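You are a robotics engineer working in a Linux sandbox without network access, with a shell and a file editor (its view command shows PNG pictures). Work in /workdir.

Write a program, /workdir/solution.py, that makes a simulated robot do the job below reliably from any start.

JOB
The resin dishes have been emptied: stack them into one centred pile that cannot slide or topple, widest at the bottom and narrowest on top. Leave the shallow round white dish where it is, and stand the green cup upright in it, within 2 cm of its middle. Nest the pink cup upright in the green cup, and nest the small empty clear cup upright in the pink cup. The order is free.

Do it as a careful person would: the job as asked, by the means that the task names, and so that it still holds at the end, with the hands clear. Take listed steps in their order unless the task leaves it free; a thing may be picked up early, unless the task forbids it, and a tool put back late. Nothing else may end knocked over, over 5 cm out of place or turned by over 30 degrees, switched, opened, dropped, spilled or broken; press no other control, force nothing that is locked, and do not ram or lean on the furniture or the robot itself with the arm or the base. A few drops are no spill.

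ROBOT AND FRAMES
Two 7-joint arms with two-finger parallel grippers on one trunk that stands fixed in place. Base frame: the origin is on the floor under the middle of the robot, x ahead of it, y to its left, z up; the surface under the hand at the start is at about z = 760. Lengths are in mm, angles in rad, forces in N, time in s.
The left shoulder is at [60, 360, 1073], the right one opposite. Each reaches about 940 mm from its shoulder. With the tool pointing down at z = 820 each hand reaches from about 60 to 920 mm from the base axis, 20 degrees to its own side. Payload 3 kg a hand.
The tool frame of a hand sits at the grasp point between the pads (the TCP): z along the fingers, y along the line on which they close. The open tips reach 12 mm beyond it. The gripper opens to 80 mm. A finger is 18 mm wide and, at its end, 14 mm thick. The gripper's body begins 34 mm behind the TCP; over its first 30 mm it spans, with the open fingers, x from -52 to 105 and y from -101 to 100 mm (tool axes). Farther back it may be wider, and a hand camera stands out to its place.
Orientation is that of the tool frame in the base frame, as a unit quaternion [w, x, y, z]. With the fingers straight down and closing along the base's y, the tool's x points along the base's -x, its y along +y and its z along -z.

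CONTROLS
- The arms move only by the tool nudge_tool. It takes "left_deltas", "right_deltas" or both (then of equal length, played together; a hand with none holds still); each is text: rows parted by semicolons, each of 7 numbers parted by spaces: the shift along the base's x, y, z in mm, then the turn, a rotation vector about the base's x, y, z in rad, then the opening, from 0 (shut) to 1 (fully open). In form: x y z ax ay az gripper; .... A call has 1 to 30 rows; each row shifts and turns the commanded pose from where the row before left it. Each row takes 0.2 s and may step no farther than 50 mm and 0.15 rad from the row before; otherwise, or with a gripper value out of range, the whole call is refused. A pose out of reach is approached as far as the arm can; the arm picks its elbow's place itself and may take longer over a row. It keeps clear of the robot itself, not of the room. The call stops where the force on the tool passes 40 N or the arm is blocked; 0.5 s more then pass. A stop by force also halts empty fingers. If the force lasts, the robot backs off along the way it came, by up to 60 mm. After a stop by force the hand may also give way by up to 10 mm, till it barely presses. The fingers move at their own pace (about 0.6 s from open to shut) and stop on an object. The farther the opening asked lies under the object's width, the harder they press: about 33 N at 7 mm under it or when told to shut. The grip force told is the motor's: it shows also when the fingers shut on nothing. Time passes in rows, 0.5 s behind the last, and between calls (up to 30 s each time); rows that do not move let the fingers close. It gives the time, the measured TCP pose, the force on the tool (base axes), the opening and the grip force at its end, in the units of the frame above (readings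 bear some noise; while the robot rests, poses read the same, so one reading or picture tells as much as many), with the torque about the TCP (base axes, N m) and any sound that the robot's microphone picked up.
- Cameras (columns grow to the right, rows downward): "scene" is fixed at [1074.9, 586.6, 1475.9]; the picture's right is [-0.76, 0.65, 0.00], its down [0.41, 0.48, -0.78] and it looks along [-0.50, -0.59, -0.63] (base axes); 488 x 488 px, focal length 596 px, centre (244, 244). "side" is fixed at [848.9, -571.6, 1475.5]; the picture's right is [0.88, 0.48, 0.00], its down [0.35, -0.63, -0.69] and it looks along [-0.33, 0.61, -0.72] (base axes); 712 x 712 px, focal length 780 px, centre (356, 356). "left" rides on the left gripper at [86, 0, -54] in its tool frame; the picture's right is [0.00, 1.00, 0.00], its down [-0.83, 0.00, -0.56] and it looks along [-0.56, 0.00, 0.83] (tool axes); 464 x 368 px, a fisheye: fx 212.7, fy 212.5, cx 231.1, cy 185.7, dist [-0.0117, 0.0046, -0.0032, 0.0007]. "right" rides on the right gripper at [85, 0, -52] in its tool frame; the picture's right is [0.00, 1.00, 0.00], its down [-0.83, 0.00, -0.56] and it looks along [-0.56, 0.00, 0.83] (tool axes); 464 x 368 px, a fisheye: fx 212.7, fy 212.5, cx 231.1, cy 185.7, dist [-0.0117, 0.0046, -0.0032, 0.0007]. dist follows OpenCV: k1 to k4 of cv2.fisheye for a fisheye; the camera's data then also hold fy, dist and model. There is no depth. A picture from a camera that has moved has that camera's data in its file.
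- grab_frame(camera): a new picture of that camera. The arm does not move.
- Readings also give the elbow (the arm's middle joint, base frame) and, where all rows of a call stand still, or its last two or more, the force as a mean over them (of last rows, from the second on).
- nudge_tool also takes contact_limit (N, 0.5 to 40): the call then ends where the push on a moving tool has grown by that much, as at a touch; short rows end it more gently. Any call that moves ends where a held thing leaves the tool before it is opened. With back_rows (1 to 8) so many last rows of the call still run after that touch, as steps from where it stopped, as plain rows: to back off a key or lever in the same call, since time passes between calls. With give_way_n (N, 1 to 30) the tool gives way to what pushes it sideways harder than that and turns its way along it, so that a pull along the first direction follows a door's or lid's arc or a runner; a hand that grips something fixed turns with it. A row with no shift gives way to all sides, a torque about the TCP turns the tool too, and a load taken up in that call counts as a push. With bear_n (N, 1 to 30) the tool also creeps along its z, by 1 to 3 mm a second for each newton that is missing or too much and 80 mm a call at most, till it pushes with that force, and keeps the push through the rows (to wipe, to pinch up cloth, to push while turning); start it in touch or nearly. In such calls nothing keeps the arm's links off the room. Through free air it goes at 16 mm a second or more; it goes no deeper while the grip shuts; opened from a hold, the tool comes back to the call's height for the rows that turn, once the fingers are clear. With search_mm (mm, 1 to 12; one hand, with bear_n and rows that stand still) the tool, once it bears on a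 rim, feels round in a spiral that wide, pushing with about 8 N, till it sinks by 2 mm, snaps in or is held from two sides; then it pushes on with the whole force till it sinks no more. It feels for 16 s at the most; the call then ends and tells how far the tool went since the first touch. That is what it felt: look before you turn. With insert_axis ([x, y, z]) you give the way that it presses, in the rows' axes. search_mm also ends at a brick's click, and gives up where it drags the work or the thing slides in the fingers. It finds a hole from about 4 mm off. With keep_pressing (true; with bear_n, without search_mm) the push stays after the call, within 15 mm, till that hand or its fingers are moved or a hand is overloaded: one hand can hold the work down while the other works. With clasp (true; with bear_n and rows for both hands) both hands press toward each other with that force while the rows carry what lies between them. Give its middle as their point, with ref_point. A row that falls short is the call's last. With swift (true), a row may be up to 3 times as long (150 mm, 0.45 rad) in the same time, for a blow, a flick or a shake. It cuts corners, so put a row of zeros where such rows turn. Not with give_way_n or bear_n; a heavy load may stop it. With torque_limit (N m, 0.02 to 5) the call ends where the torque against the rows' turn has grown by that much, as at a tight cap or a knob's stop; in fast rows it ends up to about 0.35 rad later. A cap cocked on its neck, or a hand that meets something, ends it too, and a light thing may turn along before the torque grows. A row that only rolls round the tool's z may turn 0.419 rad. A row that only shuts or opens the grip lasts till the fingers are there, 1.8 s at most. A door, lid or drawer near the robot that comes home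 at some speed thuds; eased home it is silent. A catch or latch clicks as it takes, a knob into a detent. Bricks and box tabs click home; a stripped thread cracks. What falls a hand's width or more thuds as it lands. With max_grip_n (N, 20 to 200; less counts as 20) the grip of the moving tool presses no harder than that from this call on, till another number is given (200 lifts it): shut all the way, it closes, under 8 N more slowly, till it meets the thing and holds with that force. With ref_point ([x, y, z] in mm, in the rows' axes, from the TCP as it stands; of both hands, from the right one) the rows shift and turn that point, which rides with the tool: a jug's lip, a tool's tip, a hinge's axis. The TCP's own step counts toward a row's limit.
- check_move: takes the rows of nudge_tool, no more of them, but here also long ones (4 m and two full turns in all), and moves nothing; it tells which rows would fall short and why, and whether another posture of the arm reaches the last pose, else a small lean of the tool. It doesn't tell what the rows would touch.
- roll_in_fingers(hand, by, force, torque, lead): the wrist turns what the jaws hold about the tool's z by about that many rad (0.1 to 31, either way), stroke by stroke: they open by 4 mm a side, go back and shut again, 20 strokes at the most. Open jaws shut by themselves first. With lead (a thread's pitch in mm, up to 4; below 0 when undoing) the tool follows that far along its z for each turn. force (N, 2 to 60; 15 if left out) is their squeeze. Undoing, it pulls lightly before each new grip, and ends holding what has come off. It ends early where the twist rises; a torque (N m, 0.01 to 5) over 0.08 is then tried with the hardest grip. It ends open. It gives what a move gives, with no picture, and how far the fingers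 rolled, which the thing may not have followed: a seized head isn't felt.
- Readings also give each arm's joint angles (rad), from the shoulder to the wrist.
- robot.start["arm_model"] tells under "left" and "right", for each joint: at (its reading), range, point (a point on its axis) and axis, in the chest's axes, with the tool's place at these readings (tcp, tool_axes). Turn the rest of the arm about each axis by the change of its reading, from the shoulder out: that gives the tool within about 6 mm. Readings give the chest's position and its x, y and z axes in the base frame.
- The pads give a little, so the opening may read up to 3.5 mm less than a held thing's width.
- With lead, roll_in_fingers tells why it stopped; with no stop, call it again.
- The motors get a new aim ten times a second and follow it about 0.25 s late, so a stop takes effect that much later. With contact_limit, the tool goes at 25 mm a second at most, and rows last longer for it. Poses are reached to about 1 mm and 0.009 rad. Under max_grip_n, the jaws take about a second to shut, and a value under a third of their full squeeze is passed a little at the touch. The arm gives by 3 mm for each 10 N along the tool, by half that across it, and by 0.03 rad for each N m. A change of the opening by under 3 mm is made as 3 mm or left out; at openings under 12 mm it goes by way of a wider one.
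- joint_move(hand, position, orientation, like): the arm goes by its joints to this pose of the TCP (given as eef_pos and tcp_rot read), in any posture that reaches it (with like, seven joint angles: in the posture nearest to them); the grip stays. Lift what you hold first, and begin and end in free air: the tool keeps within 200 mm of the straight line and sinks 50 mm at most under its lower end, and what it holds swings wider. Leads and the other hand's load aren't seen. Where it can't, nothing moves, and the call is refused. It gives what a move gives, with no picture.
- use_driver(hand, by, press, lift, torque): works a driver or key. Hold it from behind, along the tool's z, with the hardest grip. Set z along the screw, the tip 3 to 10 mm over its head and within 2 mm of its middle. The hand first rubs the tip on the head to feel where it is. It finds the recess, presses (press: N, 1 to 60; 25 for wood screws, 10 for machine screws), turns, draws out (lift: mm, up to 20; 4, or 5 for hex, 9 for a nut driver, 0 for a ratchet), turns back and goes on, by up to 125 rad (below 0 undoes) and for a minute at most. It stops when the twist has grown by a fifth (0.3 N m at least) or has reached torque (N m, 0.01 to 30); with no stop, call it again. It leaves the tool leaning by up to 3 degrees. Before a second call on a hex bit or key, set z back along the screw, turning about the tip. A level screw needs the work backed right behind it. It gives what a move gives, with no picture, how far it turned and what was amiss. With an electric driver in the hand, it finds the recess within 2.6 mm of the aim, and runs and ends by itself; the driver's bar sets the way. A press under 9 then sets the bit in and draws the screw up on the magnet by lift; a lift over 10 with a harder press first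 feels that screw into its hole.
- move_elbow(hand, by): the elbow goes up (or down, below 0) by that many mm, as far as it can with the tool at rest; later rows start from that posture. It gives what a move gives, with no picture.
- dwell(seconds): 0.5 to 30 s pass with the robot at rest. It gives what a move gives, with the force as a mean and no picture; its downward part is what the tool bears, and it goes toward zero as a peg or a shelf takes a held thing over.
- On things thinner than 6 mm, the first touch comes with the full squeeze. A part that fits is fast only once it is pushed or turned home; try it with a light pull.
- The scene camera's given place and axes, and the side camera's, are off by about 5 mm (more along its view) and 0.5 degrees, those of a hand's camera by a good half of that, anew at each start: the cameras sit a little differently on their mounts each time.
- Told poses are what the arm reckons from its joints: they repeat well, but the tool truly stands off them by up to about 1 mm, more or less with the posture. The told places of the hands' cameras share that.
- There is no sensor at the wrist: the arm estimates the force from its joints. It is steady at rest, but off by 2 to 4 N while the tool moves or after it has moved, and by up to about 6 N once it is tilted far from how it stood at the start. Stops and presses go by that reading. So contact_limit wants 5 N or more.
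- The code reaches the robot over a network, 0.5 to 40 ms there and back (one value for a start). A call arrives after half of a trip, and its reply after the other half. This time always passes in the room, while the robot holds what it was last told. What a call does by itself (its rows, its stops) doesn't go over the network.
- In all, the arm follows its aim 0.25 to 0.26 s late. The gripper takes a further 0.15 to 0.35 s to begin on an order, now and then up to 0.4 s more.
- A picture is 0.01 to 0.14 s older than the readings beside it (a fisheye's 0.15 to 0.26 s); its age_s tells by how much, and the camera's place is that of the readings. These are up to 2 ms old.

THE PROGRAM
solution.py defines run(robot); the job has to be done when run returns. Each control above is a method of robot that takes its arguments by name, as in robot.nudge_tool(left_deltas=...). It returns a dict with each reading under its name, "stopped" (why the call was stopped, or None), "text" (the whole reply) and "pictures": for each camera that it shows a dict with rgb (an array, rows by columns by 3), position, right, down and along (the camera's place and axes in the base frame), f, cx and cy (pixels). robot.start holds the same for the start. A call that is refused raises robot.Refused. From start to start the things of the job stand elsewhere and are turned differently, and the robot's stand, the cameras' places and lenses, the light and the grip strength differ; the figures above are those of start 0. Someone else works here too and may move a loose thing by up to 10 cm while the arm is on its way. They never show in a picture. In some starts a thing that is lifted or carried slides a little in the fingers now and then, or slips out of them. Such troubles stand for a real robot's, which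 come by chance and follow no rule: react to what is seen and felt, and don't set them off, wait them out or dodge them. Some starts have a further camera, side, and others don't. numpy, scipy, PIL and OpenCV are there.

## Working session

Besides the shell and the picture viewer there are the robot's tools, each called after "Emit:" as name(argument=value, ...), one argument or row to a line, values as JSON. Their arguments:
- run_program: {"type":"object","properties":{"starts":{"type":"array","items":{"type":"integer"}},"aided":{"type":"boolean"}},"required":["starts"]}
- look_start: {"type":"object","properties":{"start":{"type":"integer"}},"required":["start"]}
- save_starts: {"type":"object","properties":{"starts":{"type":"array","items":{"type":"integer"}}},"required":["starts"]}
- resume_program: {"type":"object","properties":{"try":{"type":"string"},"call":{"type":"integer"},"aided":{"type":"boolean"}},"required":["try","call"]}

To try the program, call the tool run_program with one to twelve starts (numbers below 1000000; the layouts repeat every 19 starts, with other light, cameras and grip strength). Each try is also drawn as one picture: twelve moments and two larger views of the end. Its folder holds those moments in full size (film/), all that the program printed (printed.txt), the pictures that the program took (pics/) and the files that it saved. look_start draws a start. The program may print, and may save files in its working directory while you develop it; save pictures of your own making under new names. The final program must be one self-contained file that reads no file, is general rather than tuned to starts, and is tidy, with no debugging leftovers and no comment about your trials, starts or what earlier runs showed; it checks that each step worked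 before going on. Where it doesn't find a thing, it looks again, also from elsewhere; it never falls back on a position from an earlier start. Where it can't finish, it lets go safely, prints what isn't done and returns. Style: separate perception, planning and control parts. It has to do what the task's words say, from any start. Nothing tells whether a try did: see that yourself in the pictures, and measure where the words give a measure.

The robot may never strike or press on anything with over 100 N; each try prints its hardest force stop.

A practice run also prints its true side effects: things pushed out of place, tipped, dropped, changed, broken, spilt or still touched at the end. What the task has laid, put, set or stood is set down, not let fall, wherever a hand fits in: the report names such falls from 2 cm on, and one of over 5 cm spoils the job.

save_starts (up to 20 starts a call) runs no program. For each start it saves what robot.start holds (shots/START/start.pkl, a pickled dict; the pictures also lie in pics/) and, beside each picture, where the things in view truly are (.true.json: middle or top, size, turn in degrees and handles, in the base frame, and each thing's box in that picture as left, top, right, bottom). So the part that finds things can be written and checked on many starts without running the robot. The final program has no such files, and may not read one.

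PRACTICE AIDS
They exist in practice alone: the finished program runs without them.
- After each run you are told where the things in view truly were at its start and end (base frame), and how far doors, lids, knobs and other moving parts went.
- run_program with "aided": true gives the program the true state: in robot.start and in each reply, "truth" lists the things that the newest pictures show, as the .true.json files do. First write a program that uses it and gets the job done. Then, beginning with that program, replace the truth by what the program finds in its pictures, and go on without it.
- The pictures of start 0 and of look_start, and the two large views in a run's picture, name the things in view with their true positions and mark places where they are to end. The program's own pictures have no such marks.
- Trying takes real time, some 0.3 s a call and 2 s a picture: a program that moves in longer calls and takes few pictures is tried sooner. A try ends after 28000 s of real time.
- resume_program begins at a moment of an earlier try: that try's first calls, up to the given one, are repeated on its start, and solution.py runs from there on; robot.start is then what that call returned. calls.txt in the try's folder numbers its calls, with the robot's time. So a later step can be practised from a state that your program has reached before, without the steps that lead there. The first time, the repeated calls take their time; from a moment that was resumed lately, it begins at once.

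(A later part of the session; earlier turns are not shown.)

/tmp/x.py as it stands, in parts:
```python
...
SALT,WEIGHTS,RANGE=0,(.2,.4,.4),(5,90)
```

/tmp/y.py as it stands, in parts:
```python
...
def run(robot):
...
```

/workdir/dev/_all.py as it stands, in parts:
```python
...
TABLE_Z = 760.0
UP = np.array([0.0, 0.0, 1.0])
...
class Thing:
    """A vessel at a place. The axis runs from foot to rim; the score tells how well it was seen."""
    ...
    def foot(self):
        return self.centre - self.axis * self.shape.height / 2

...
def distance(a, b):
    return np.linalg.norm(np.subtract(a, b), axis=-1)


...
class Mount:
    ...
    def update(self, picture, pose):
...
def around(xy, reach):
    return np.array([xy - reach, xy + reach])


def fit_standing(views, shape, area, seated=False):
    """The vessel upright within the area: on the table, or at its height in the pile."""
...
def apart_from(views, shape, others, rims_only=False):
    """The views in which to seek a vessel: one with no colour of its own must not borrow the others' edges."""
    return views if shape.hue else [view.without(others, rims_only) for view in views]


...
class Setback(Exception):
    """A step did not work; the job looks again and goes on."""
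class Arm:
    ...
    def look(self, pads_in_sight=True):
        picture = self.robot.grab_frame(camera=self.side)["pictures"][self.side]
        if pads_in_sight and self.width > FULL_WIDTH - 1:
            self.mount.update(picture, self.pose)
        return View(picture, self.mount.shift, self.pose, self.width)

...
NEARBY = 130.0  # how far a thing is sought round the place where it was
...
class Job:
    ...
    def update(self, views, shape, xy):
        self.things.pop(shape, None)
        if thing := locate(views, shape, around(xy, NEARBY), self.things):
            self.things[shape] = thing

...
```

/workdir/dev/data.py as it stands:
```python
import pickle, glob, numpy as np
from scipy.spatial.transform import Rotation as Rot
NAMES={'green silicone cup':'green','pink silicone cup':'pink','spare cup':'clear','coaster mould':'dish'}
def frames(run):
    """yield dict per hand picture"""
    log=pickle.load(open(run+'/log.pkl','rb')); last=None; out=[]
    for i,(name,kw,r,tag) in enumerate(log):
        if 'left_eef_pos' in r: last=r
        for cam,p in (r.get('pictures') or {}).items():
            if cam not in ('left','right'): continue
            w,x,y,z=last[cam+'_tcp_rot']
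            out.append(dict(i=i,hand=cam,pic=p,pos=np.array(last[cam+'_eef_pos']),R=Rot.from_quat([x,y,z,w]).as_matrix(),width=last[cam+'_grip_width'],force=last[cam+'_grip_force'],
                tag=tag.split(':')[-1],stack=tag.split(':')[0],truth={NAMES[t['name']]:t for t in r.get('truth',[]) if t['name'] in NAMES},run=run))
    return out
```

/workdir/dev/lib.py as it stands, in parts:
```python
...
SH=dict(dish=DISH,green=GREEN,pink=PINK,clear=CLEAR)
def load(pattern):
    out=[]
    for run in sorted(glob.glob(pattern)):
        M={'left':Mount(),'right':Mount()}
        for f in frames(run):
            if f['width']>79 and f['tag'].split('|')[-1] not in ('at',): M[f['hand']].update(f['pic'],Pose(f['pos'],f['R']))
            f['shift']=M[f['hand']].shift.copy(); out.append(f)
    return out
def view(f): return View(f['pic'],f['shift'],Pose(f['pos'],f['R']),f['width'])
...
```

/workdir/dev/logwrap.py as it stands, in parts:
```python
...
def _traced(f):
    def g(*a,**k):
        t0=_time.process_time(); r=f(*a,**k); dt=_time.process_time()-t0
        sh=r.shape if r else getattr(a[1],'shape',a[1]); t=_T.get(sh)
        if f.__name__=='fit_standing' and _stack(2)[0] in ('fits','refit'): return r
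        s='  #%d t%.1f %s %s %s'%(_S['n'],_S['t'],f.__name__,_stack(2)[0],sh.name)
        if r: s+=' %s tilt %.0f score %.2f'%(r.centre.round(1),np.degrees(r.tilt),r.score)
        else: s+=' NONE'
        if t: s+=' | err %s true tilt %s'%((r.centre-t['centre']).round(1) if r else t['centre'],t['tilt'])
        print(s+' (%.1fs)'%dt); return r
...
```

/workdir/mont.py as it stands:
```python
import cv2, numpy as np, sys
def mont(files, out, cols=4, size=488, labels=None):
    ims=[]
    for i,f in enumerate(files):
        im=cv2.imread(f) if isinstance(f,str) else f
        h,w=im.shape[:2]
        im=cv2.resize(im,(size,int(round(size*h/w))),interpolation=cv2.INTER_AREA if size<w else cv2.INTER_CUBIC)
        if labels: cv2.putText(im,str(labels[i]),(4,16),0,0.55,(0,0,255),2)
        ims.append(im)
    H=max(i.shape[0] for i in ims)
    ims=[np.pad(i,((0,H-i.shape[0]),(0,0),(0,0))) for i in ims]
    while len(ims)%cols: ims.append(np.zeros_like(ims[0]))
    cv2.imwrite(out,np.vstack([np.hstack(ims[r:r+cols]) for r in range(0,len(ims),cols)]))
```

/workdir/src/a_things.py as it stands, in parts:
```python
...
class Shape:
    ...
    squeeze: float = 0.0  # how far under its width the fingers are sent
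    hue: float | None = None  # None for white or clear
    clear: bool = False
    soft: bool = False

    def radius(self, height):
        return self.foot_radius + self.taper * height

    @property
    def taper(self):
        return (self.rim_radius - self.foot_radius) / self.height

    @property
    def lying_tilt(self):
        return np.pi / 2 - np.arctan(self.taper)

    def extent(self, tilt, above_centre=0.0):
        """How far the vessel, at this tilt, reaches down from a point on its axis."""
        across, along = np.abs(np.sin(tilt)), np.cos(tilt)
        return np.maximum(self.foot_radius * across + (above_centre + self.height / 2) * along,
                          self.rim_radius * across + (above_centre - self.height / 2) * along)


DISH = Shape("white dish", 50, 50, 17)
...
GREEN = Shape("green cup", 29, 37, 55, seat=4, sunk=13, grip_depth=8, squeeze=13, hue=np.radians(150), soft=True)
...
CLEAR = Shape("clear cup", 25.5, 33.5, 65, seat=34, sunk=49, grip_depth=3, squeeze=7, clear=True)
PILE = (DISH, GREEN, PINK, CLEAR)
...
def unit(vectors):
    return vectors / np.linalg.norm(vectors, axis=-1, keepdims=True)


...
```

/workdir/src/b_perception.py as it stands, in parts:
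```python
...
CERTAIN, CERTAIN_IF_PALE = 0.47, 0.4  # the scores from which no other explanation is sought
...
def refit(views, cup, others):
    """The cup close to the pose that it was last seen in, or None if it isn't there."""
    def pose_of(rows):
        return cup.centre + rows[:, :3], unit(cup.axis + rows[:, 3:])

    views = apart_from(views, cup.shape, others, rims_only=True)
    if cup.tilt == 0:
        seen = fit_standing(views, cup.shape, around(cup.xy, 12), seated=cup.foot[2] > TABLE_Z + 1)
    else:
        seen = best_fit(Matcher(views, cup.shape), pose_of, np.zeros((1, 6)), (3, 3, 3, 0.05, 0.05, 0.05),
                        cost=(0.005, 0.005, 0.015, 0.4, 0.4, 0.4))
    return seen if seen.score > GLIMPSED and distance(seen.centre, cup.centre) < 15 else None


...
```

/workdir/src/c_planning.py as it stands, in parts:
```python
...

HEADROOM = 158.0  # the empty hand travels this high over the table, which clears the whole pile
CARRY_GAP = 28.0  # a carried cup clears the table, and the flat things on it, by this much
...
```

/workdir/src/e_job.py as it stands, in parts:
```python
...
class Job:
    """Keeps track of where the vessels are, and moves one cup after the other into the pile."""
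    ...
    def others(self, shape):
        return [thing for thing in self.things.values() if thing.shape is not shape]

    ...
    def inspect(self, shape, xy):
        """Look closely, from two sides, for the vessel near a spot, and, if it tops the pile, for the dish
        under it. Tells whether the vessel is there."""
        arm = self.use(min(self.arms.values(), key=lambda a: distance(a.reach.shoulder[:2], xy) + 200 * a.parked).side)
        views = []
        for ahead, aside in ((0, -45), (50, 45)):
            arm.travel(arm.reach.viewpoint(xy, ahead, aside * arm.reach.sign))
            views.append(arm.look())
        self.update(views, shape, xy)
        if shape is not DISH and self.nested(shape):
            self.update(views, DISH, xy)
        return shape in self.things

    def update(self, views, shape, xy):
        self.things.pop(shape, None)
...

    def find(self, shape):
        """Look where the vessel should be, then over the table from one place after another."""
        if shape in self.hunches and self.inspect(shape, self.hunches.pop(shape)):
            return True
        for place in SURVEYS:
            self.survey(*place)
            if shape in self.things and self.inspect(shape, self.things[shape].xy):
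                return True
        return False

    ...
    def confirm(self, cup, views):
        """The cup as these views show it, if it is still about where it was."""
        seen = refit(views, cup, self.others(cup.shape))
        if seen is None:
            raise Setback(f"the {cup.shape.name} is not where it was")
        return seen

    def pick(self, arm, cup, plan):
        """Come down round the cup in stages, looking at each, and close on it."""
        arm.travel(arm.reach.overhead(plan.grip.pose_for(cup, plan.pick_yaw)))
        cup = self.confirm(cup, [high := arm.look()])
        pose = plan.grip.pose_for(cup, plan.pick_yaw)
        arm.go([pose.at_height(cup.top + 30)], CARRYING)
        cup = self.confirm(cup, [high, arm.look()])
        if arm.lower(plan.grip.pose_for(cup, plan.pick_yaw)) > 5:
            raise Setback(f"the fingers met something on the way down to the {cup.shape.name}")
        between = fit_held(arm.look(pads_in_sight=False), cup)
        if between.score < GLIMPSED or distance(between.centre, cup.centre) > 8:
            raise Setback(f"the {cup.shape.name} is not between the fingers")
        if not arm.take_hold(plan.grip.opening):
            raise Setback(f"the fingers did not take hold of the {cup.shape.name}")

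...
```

```bash
cd /workdir; cat > dev/moved.py <<'E'
import glob,pickle,numpy as np
for f in sorted(glob.glob('runs/*/log.pkl')):
    log=pickle.load(open(f,'rb')); st=log[0][2]
    if 'truth' not in st: continue
    first={}; 
    def key(t): return t['name']
    names=[t['name'] for t in st['truth']]
    pos={}; msgs=[]; held=False
    for i,(n,kw,r,*_) in enumerate(log):
        for t in r.get('truth',[]) or []:
            if t['name'] in ('stir stick',) : continue
            c=t.get('centre') or t.get('middle') or t.get('top')
            if c is None: continue
            c=np.array(c,float)
            if t['name'] in pos and np.linalg.norm(c-pos[t['name']])>8:
                near=min(np.linalg.norm(np.array(r[s+'_eef_pos'])-c) for s in('left','right')) if 'left_eef_pos' in r else -1
                if t['name'] not in first: msgs.append('%s #%d d%.0f hand %.0f'%(t['name'][:6],i,np.linalg.norm(c-pos[t['name']]),near)); first[t['name']]=1
            pos[t['name']]=c
    print(f.split('/')[1],msgs)
E
python3 dev/moved.py
```

```text
004_start1 ['lid #1 d139 hand 449', 'green  #15 d85 hand 38', 'pink s #36 d85 hand 40', 'spare  #59 d104 hand 44']
004_start2 ['green  #15 d86 hand 38', 'pink s #38 d8 hand 110', 'spare  #71 d104 hand 44']
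004_start3 ['green  #15 d84 hand 38', 'pink s #36 d86 hand 39', 'lid #51 d139 hand 364', 'spare  #59 d103 hand 44']
004_start4 ['green  #15 d85 hand 38', 'pink s #38 d84 hand 39', 'spare  #61 d105 hand 44']
005_start3 ['green  #9 d98 hand 20', 'pink s #31 d99 hand 21', 'lid #47 d139 hand 390', 'spare  #54 d101 hand 29']
006_start10 ['green  #15 d79 hand 20', 'pink s #38 d79 hand 21', 'lid #51 d139 hand 382', 'spare  #59 d101 hand 29']
006_start11 ['green  #15 d78 hand 20', 'pink s #36 d80 hand 20', 'lid #51 d139 hand 361', 'spare  #59 d98 hand 30']
006_start12 ['green  #15 d63 hand 19', 'pink s #53 d78 hand 21', 'spare  #74 d98 hand 28']
006_start13 ['green  #15 d79 hand 20', 'pink s #38 d78 hand 20', 'lid #52 d139 hand -1', 'spare  #59 d98 hand 30']
006_start16 ['green  #15 d79 hand 20', 'pink s #38 d78 hand 21', 'spare  #59 d99 hand 30']
006_start17 ['green  #15 d79 hand 19', 'pink s #36 d79 hand 20', 'lid #51 d973 hand 355', 'spare  #59 d100 hand 29']
006_start2 ['green  #15 d79 hand 20', 'pink s #36 d77 hand 22', 'spare  #57 d100 hand 30']
006_start5 ['key ri #0 d28 hand 400', 'green  #15 d79 hand 20', 'pink s #38 d79 hand 20', 'lid #51 d139 hand 375', 'spare  #59 d101 hand 28']
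006_start6 ['green  #15 d79 hand 20', 'pink s #36 d79 hand 20', 'spare  #59 d99 hand 29']
006_start7 ['lid #1 d139 hand 448', 'key ri #9 d28 hand 343', 'green  #15 d79 hand 20', 'pink s #36 d78 hand 21', 'spare  #57 d101 hand 29']
006_start8 ['lid #7 d973 hand 303', 'green  #15 d79 hand 19', 'pink s #36 d78 hand 21', 'spare  #59 d100 hand 29']
006_start9 ['key ri #7 d28 hand 350', 'green  #15 d77 hand 22', 'pink s #36 d78 hand 21', 'lid #51 d973 hand 311', 'spare  #59 d99 hand 29']
008_start0 ['green  #20 d26 hand 21', 'pink s #44 d25 hand 22', 'spare  #69 d28 hand 29']
009_start12 ['green  #20 d27 hand 20', 'pink s #44 d25 hand 22', 'spare  #102 d29 hand 29']
009_start17 ['green  #20 d26 hand 21', 'pink s #42 d27 hand 21', 'spare  #67 d27 hand 30']
009_start2 ['green  #18 d26 hand 20', 'pink s #42 d26 hand 22', 'spare  #66 d27 hand 30']
009_start20 ['lid #1 d139 hand 449', 'green  #20 d26 hand 21', 'pink s #44 d26 hand 21', 'spare  #68 d29 hand 29']
009_start7 ['lid #1 d139 hand 448', 'key ri #13 d28 hand 343', 'green  #18 d26 hand 20', 'pink s #42 d27 hand 21', 'spare  #66 d28 hand 29']
009_start9 ['key ri #11 d28 hand 393', 'green  #20 d26 hand 20', 'pink s #43 d27 hand 21', 'lid #60 d973 hand 363', 'spare  #67 d27 hand 30']
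010_start12 []
011_start12 ['green  #27 d28 hand 20', 'pink s #54 d27 hand 21', 'spare  #81 d28 hand 29']
011_start22 ['green  #23 d26 hand 20', 'pink s #51 d27 hand 21', 'lid #65 d139 hand 402', 'spare  #77 d28 hand 29']
011_start23 ['green  #23 d27 hand 19', 'pink s #51 d27 hand 20', 'spare  #80 d28 hand 29']
011_start24 ['green  #22 d26 hand 20', 'pink s #46 d26 hand 21', 'lid #62 d139 hand -1', 'spare  #73 d28 hand 30']
011_start25 ['green  #21 d26 hand 21', 'pink s #47 d28 hand 20', 'key ri #60 d29 hand 412', 'spare  #74 d28 hand 29']
011_start27 ['lid #11 d973 hand 351', 'green  #22 d26 hand 20', 'pink s #49 d28 hand 20', 'key ri #63 d29 hand 419', 'spare  #75 d27 hand 29']
011_start29 ['green  #21 d26 hand 20', 'pink s #49 d25 hand 22', 'spare  #76 d27 hand 29']
011_start30 ['green  #22 d26 hand 21', 'pink s #48 d26 hand 21', 'lid #65 d139 hand -1', 'spare  #74 d28 hand 29']
011_start32 ['green  #23 d27 hand 20', 'pink s #49 d29 hand 19', 'lid #65 d139 hand -1', 'spare  #74 d28 hand 30']
011_start33 ['green  #23 d29 hand 18', 'pink s #50 d27 hand 21', 'spare  #77 d27 hand 30']
011_start34 ['green  #23 d27 hand 20', 'pink s #49 d27 hand 21', 'spare  #73 d28 hand 29']
011_start35 ['green  #23 d27 hand 20', 'pink s #50 d26 hand 21', 'spare  #76 d27 hand 30']
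013_start0 ['green  #23 d27 hand 20', 'pink s #51 d25 hand 22', 'spare  #80 d27 hand 30']
013_start1 ['lid #1 d139 hand 448', 'green  #23 d26 hand 20', 'pink s #50 d27 hand 21', 'spare  #76 d27 hand 30']
013_start10 ['green  #23 d27 hand 20', 'pink s #51 d28 hand 20', 'spare  #74 d28 hand 29']
013_start11 ['green  #23 d26 hand 20', 'pink s #50 d26 hand 21']
013_start13 ['green  #23 d26 hand 21', 'pink s #49 d27 hand 20', 'lid #88 d139 hand 406', 'spare  #100 d27 hand 30']
013_start14 ['green  #21 d25 hand 21', 'pink s #49 d26 hand 21']
013_start2 ['green  #21 d26 hand 20', 'pink s #46 d27 hand 21', 'spare  #73 d27 hand 30']
013_start3 ['green  #23 d26 hand 20', 'pink s #50 d28 hand 20', 'lid #119 d139 hand 400', 'spare  #131 d28 hand 29']
013_start4 ['green  #24 d28 hand 19', 'pink s #53 d28 hand 20', 'spare  #80 d27 hand 30']
013_start5 ['key ri #0 d28 hand 400', 'green  #24 d27 hand 19', 'pink s #51 d27 hand 21', 'lid #69 d139 hand 407', 'spare  #78 d28 hand 29']
013_start6 ['green  #22 d27 hand 20']
013_start8 ['lid #12 d973 hand -1', 'green  #23 d26 hand 20', 'pink s #49 d27 hand 21', 'spare  #77 d29 hand 28']
014_start0 ['green  #24 d26 hand 20', 'pink s #51 d26 hand 21', 'spare  #78 d27 hand 30']
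014_start1 ['lid #1 d139 hand 449', 'green  #23 d26 hand 20', 'pink s #49 d26 hand 21', 'spare  #73 d27 hand 30']
014_start11 ['green  #23 d27 hand 19', 'pink s #49 d25 hand 22', 'spare  #127 d28 hand 29']
014_start14 ['green  #23 d26 hand 20', 'pink s #50 d27 hand 21', 'spare  #128 d27 hand 30']
014_start4 ['green  #24 d28 hand 20', 'pink s #51 d27 hand 21', 'spare  #159 d28 hand 29']
014_start6 ['green  #22 d29 hand 17', 'pink s #73 d26 hand 21', 'spare  #99 d27 hand 30']
014_start8 ['lid #12 d973 hand -1', 'green  #23 d27 hand 19', 'pink s #49 d26 hand 21', 'spare  #76 d28 hand 30']
015_start100 ['lid #1 d139 hand 449', 'pink s #26 d27 hand 21']
015_start101 []
015_start102 ['lid #1 d139 hand 449', 'pink s #27 d27 hand 21']
015_start12 ['pink s #26 d27 hand 21']
015_start4 ['pink s #28 d28 hand 21', 'lid #54 d235 hand -1']
```

```bash
cd /workdir; cat dev/lib.py dev/pairs.py; cat dev/ev12.py
```

```text
import sys, glob, types, pickle, time
sys.path.insert(0,'/workdir/dev'); sys.path.insert(0,'/workdir')
src=''.join(open(f).read() for f in sorted(glob.glob('/workdir/src/*.py')))
open('/workdir/dev/_all.py','w').write(src)
import _all as S
from _all import *
from data import frames, NAMES
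from mont import mont
SH=dict(dish=DISH,green=GREEN,pink=PINK,clear=CLEAR)
def load(pattern):
    out=[]
    for run in sorted(glob.glob(pattern)):
        M={'left':Mount(),'right':Mount()}
        for f in frames(run):
            if f['width']>79 and f['tag'].split('|')[-1] not in ('at',): M[f['hand']].update(f['pic'],Pose(f['pos'],f['R']))
            f['shift']=M[f['hand']].shift.copy(); out.append(f)
    return out
def view(f): return View(f['pic'],f['shift'],Pose(f['pos'],f['R']),f['width'])
def canvas(f,v=None,k=2):
    im=f['pic']['rgb'][...,::-1].copy()
    if v is not None: im[v.free==0]=im[v.free==0]*0.6+np.array([0,0,70])
    return cv2.resize(im,None,fx=k,fy=k,interpolation=cv2.INTER_CUBIC)
def draw(im,v,t,sunk=0,squash=np.eye(3),k=2,col=(255,0,0)):
    F=squash@frames_along(t.axis[None])[0]
    eye=(np.linalg.inv(F)@(v.lens.eye-t.foot))[None]
    for pts,seen in outline(t.shape,eye,sunk):
        uv=v.lens.project(t.foot+pts[0]@F.T); mid=(uv[1:]+uv[:-1])/2
        for q in mid[np.broadcast_to(seen,(1,len(mid)))[0]]: cv2.circle(im,tuple(((q+0.5)*k-0.5).round().astype(int).tolist()),2,col,-1)
    return im
def summarize(rows,nk):
    for key in sorted({r[:nk] for r in rows}):
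        a=np.array([r[nk:] for r in rows if r[:nk]==key],float); print(key,len(a),'mean',a.mean(0).round(2),'sd',a.std(0).round(2),'min',a.min(0).round(2),'max',a.max(0).round(2))
np.set_printoptions(suppress=True,linewidth=200)
from lib import *
def pairs(pattern):
    out=[]
    for run in sorted(glob.glob(pattern)):
        fs=[f for f in load(run) if 'look<inspect' in f['stack']]
        for a,b in zip(fs[::2],fs[1::2]):
            tr={**a['truth'],**b['truth']}
            out.append((run.split('/')[-1],b['i'],[a,b],tr))
    return out
def upright(tr,k): return Thing(SH[k],np.array(tr[k]['centre'],float),UP)
from pairs import *
from multiprocessing import Pool
reaches={s:Reach(s) for s in('left','right')}
def one(run):
  fs=load(run); sv=[view(f) for f in fs if 'look<survey' in f['stack']][:2]
  spots=grid(*(np.arange(*span,40.0) for span in WORK_AREA.T)); spots=spots[np.any([v.shows_bare_table(spots,55) for v in sv],axis=0)]
  for name,i,fs,tr in pairs(run):
    V=[view(f) for f in fs]; eye=(fs[0]['pos'][:2]+fs[1]['pos'][:2])/2
    for k in('green','pink','clear'):
        if k not in tr or tr[k]['tilt']<6 or distance(tr[k]['centre'][:2],eye)>150: continue
        known={SH[o]:upright(tr,o) for o in tr if o!=k}; sh=SH[k]; others=list(known.values())
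        cup=locate(V,sh,around(eye-[25,0],130),known); sp=spots
        for t in others: sp=sp[distance(sp,t.xy)>t.spread+70]
        seat=Thing.standing(sh,known[BELOW[sh]].xy,sh.seat); t0=time.time(); s='%s %s %s tilt %.0f heading %.0f, %d spots\n'%(name,k,cup.centre.round(),np.degrees(cup.tilt),np.degrees(np.arctan2(cup.axis[1],cup.axis[0])),len(sp))
        for p in itertools.islice(plan_transfers(cup,seat,others,sp,reaches),3):
            r=reaches[p.side]; a,b=p.grip.pose_for(cup,p.pick_yaw),p.grip.pose_for(p.goal,p.place_yaw)
            s+='   %s pitch %.2f yaws %.2f %.2f goal %s tilt %.0f effort %.1f leans %.0f %.0f gaps %.0f %.0f open %.0f (%.1fs)\n'%(p.side,p.grip.pitch,p.pick_yaw,p.place_yaw,p.goal.centre.round(),np.degrees(p.goal.tilt),p.effort,np.degrees(np.arccos(-a.rotation[2,2])),np.degrees(np.arccos(-b.rotation[2,2])),r.clearance(a,others),r.clearance(b,others),p.grip.opening,time.time()-t0)
        print(s,end='',flush=True); return
if __name__=='__main__':
    runs=sorted(sum((glob.glob('/workdir/runs/'+p) for p in sys.argv[1:]),[]))
    with Pool(2) as p: p.map(one,runs,1)
```

```bash
cd /workdir/dev; cat data.py; cat > ev13.py <<'E'
from lib import *
from multiprocessing import Pool
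def one(run):
    fs=load(run); rng=np.random.default_rng(1); out=[]; tr={}
    st=pickle.load(open(run+'/log.pkl','rb'))[0][2]
    for f in fs:
        tr.update(f['truth'])
        if not ('look<pick' in f['stack'] and f['pos'][2]>900 or 'look<inspect' in f['stack']) or len(tr)<4: continue
        v=view(f); T={k:Thing(SH[k],np.array(t['centre'],float),UP) for k,t in tr.items()}
        for k in('green','pink','clear'):
            t=tr[k]
            if t['tilt']>3 or abs(T[k].foot[2]-TABLE_Z)>2 or distance(T[k].xy,f['pos'][:2])<70: continue
            oth=[T[o] for o in T if o!=k and (distance(T[o].xy,f['pos'][:2])>30 or 'inspect' in f['stack'])]
            a=rng.uniform(0,7); c=T[k].xy+rng.uniform(0,100)*np.array([np.cos(a),np.sin(a)])
            s=fit_standing(apart_from([v],SH[k],oth),SH[k],around(c,NEARBY))
            out.append((run.split('/')[-1],f['i'],k,distance(T[k].xy,f['pos'][:2]),s.score,distance(s.xy,T[k].xy)))
    return out
if __name__=='__main__':
    runs=sorted(sum((glob.glob('/workdir/runs/'+p) for p in sys.argv[1:]),[]))
    with Pool(2) as p: R=sum(p.map(one,runs,1),[])
    pickle.dump(R,open('/tmp/ev13.pkl','wb'))
    for k in('green','pink','clear'):
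        for lo,hi in((70,150),(150,220),(220,300),(300,400),(400,550),(550,2000)):
            a=np.array([r[3:] for r in R if r[2]==k and lo<=r[3]<hi])
            if len(a):
                hit=a[:,1]>0.4; print(k,lo,hi,'n',len(a),'seen',hit.sum(),'max err of seen %.1f'%(a[hit,2].max() if hit.any() else 0),'max false score %.2f'%a[a[:,2]>15,1].max(initial=0))
E
time python3 ev13.py '009_*' '011_*' '013_*' '014_*'
```

```text
import pickle, glob, numpy as np
from scipy.spatial.transform import Rotation as Rot
NAMES={'green silicone cup':'green','pink silicone cup':'pink','spare cup':'clear','coaster mould':'dish'}
def frames(run):
    """yield dict per hand picture"""
    log=pickle.load(open(run+'/log.pkl','rb')); last=None; out=[]
    for i,(name,kw,r,tag) in enumerate(log):
        if 'left_eef_pos' in r: last=r
        for cam,p in (r.get('pictures') or {}).items():
            if cam not in ('left','right'): continue
            w,x,y,z=last[cam+'_tcp_rot']
            out.append(dict(i=i,hand=cam,pic=p,pos=np.array(last[cam+'_eef_pos']),R=Rot.from_quat([x,y,z,w]).as_matrix(),width=last[cam+'_grip_width'],force=last[cam+'_grip_force'],
                tag=tag.split(':')[-1],stack=tag.split(':')[0],truth={NAMES[t['name']]:t for t in r.get('truth',[]) if t['name'] in NAMES},run=run))
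    return out
green 70 150 n 11 seen 11 max err of seen 2.4 max false score 0.00
green 150 220 n 19 seen 16 max err of seen 2.3 max false score 0.00
green 220 300 n 24 seen 7 max err of seen 4.4 max false score 0.28
green 300 400 n 16 seen 8 max err of seen 5.1 max false score 0.19
green 400 550 n 4 seen 0 max err of seen 0.0 max false score 0.09
pink 70 150 n 18 seen 18 max err of seen 2.3 max false score 0.00
pink 150 220 n 68 seen 65 max err of seen 5.0 max false score 0.15
pink 220 300 n 39 seen 34 max err of seen 5.8 max false score 0.00
pink 300 400 n 35 seen 24 max err of seen 13.7 max false score 0.20
pink 400 550 n 24 seen 4 max err of seen 7.9 max false score 0.19
pink 550 2000 n 6 seen 0 max err of seen 0.0 max false score 0.10
clear 70 150 n 4 seen 4 max err of seen 3.8 max false score 0.00
clear 150 220 n 30 seen 30 max err of seen 4.9 max false score 0.00
clear 220 300 n 52 seen 30 max err of seen 7.7 max false score 0.22
clear 300 400 n 118 seen 66 max err of seen 12.2 max false score 0.21
clear 400 550 n 84 seen 41 max err of seen 9.7 max false score 0.22
clear 550 2000 n 45 seen 0 max err of seen 0.0 max false score 0.23
real	0m42.478s
user	1m20.319s
sys	0m2.155s
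```

```bash
cd /workdir; cp -r src src_v3; python3 - <<'E'
import re
def sub(f,a,b):
    s=open(f).read(); assert s.count(a)==1,(f,a,s.count(a)); open(f,'w').write(s.replace(a,b))
sub('src/c_planning.py','HEADROOM = 158.0  # the empty hand travels this high over the table, which clears the whole pile',
 'HEADROOM = 174.0  # the empty hand travels this high over the table, which clears even a cup perched on the pile')
sub('src/e_job.py','''            self.update(views, DISH, xy)
        return shape in self.things
''','''            self.update(views, DISH, xy)
        self.notice_moves(views)
        return shape in self.things
''')
sub('src/e_job.py','''    def find(self, shape):
''','''    def notice_moves(self, views):
        """Follow the cups on the table that these views show away from their place. Tells whether there are any."""
        moved = {}
        for shape, cup in self.things.items():
            if shape is not DISH and cup.tilt == 0 and not cup.raised:
                seen = fit_standing(apart_from(views, shape, self.others(shape)), shape, around(cup.xy, NEARBY))
                if seen.score > CERTAIN_IF_PALE and distance(seen.xy, cup.xy) > 18:
                    moved[shape] = seen
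        self.things.update(moved)
        return bool(moved)

    def find(self, shape):
''')
sub('src/e_job.py','''        cup = self.confirm(cup, [high := arm.look()])
''','''        cup = self.confirm(cup, [high := arm.look()])
        if self.notice_moves([high]):
            raise Setback("another cup has been moved")
''')
sub('src/a_things.py','''    @property
    def rim(self):
''','''    @property
    def raised(self):
        return self.foot[2] > TABLE_Z + 1

    @property
    def rim(self):
''')
sub('src/b_perception.py','seated=cup.foot[2] > TABLE_Z + 1)','seated=cup.raised)')
E
cat > dev/inj_move.py <<'E'


# ---- development: corrupts the belief, as if someone had moved a thing since it was seen
import zlib as _z
_INJ={}
_init0=Job.__init__; _transfer0=Job.transfer
def _init(self,robot):
    _init0(self,robot)
    _INJ['rng']=np.random.default_rng(_z.crc32(robot.start['pictures']['scene']['rgb'].tobytes()[:3000])+SALT); _INJ['seen']=set()
def _transfer(self,cup,seat):
    rng=_INJ['rng']
    if cup.shape not in _INJ['seen'] and seat:
        _INJ['seen'].add(cup.shape); mode=rng.choice(['cup','support','other'],p=(.4,.4,.2) if cup.shape is not CLEAR else (.5,.5,0))
        who=[cup.shape] if mode=='cup' else list(PILE[:PILE.index(cup.shape)]) if mode=='support' else [PILE[PILE.index(cup.shape)+1]]
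        for _ in range(100):
            a=rng.uniform(0,7); d=rng.uniform(10,100)*np.array([np.cos(a),np.sin(a),0]); p=self.things[who[0]].xy+d[:2]
            ok=all(distance(p,t.xy)>100 for s,t in self.things.items() if s not in who) and 430<p[0]<780
            if mode=='support' and cup.shape is not GREEN: ok=ok and unit(cup.xy-self.things[who[0]].xy)@unit(d[:2])>0.3
            if ok: break
        else: d=d*0
        print('INJECT',mode,[s.name for s in who],d.round())
        for s in who: self.things[s]=replace(self.things[s],centre=self.things[s].centre+d)
        if mode=='cup': cup=self.things[cup.shape]
        if mode=='support': seat=replace(seat,centre=seat.centre+d)
    return _transfer0(self,cup,seat)
Job.__init__=_init; Job.transfer=_transfer
E
sed -i "s/in ('fits','refit'): return r/in ('fits','refit','notice_moves'): return r/" dev/logwrap.py
(cat dev/inj_move.py; echo "SALT=0") > /tmp/x.py; ./build.sh dev /tmp/x.py
```

```text
1244 solution.py
```

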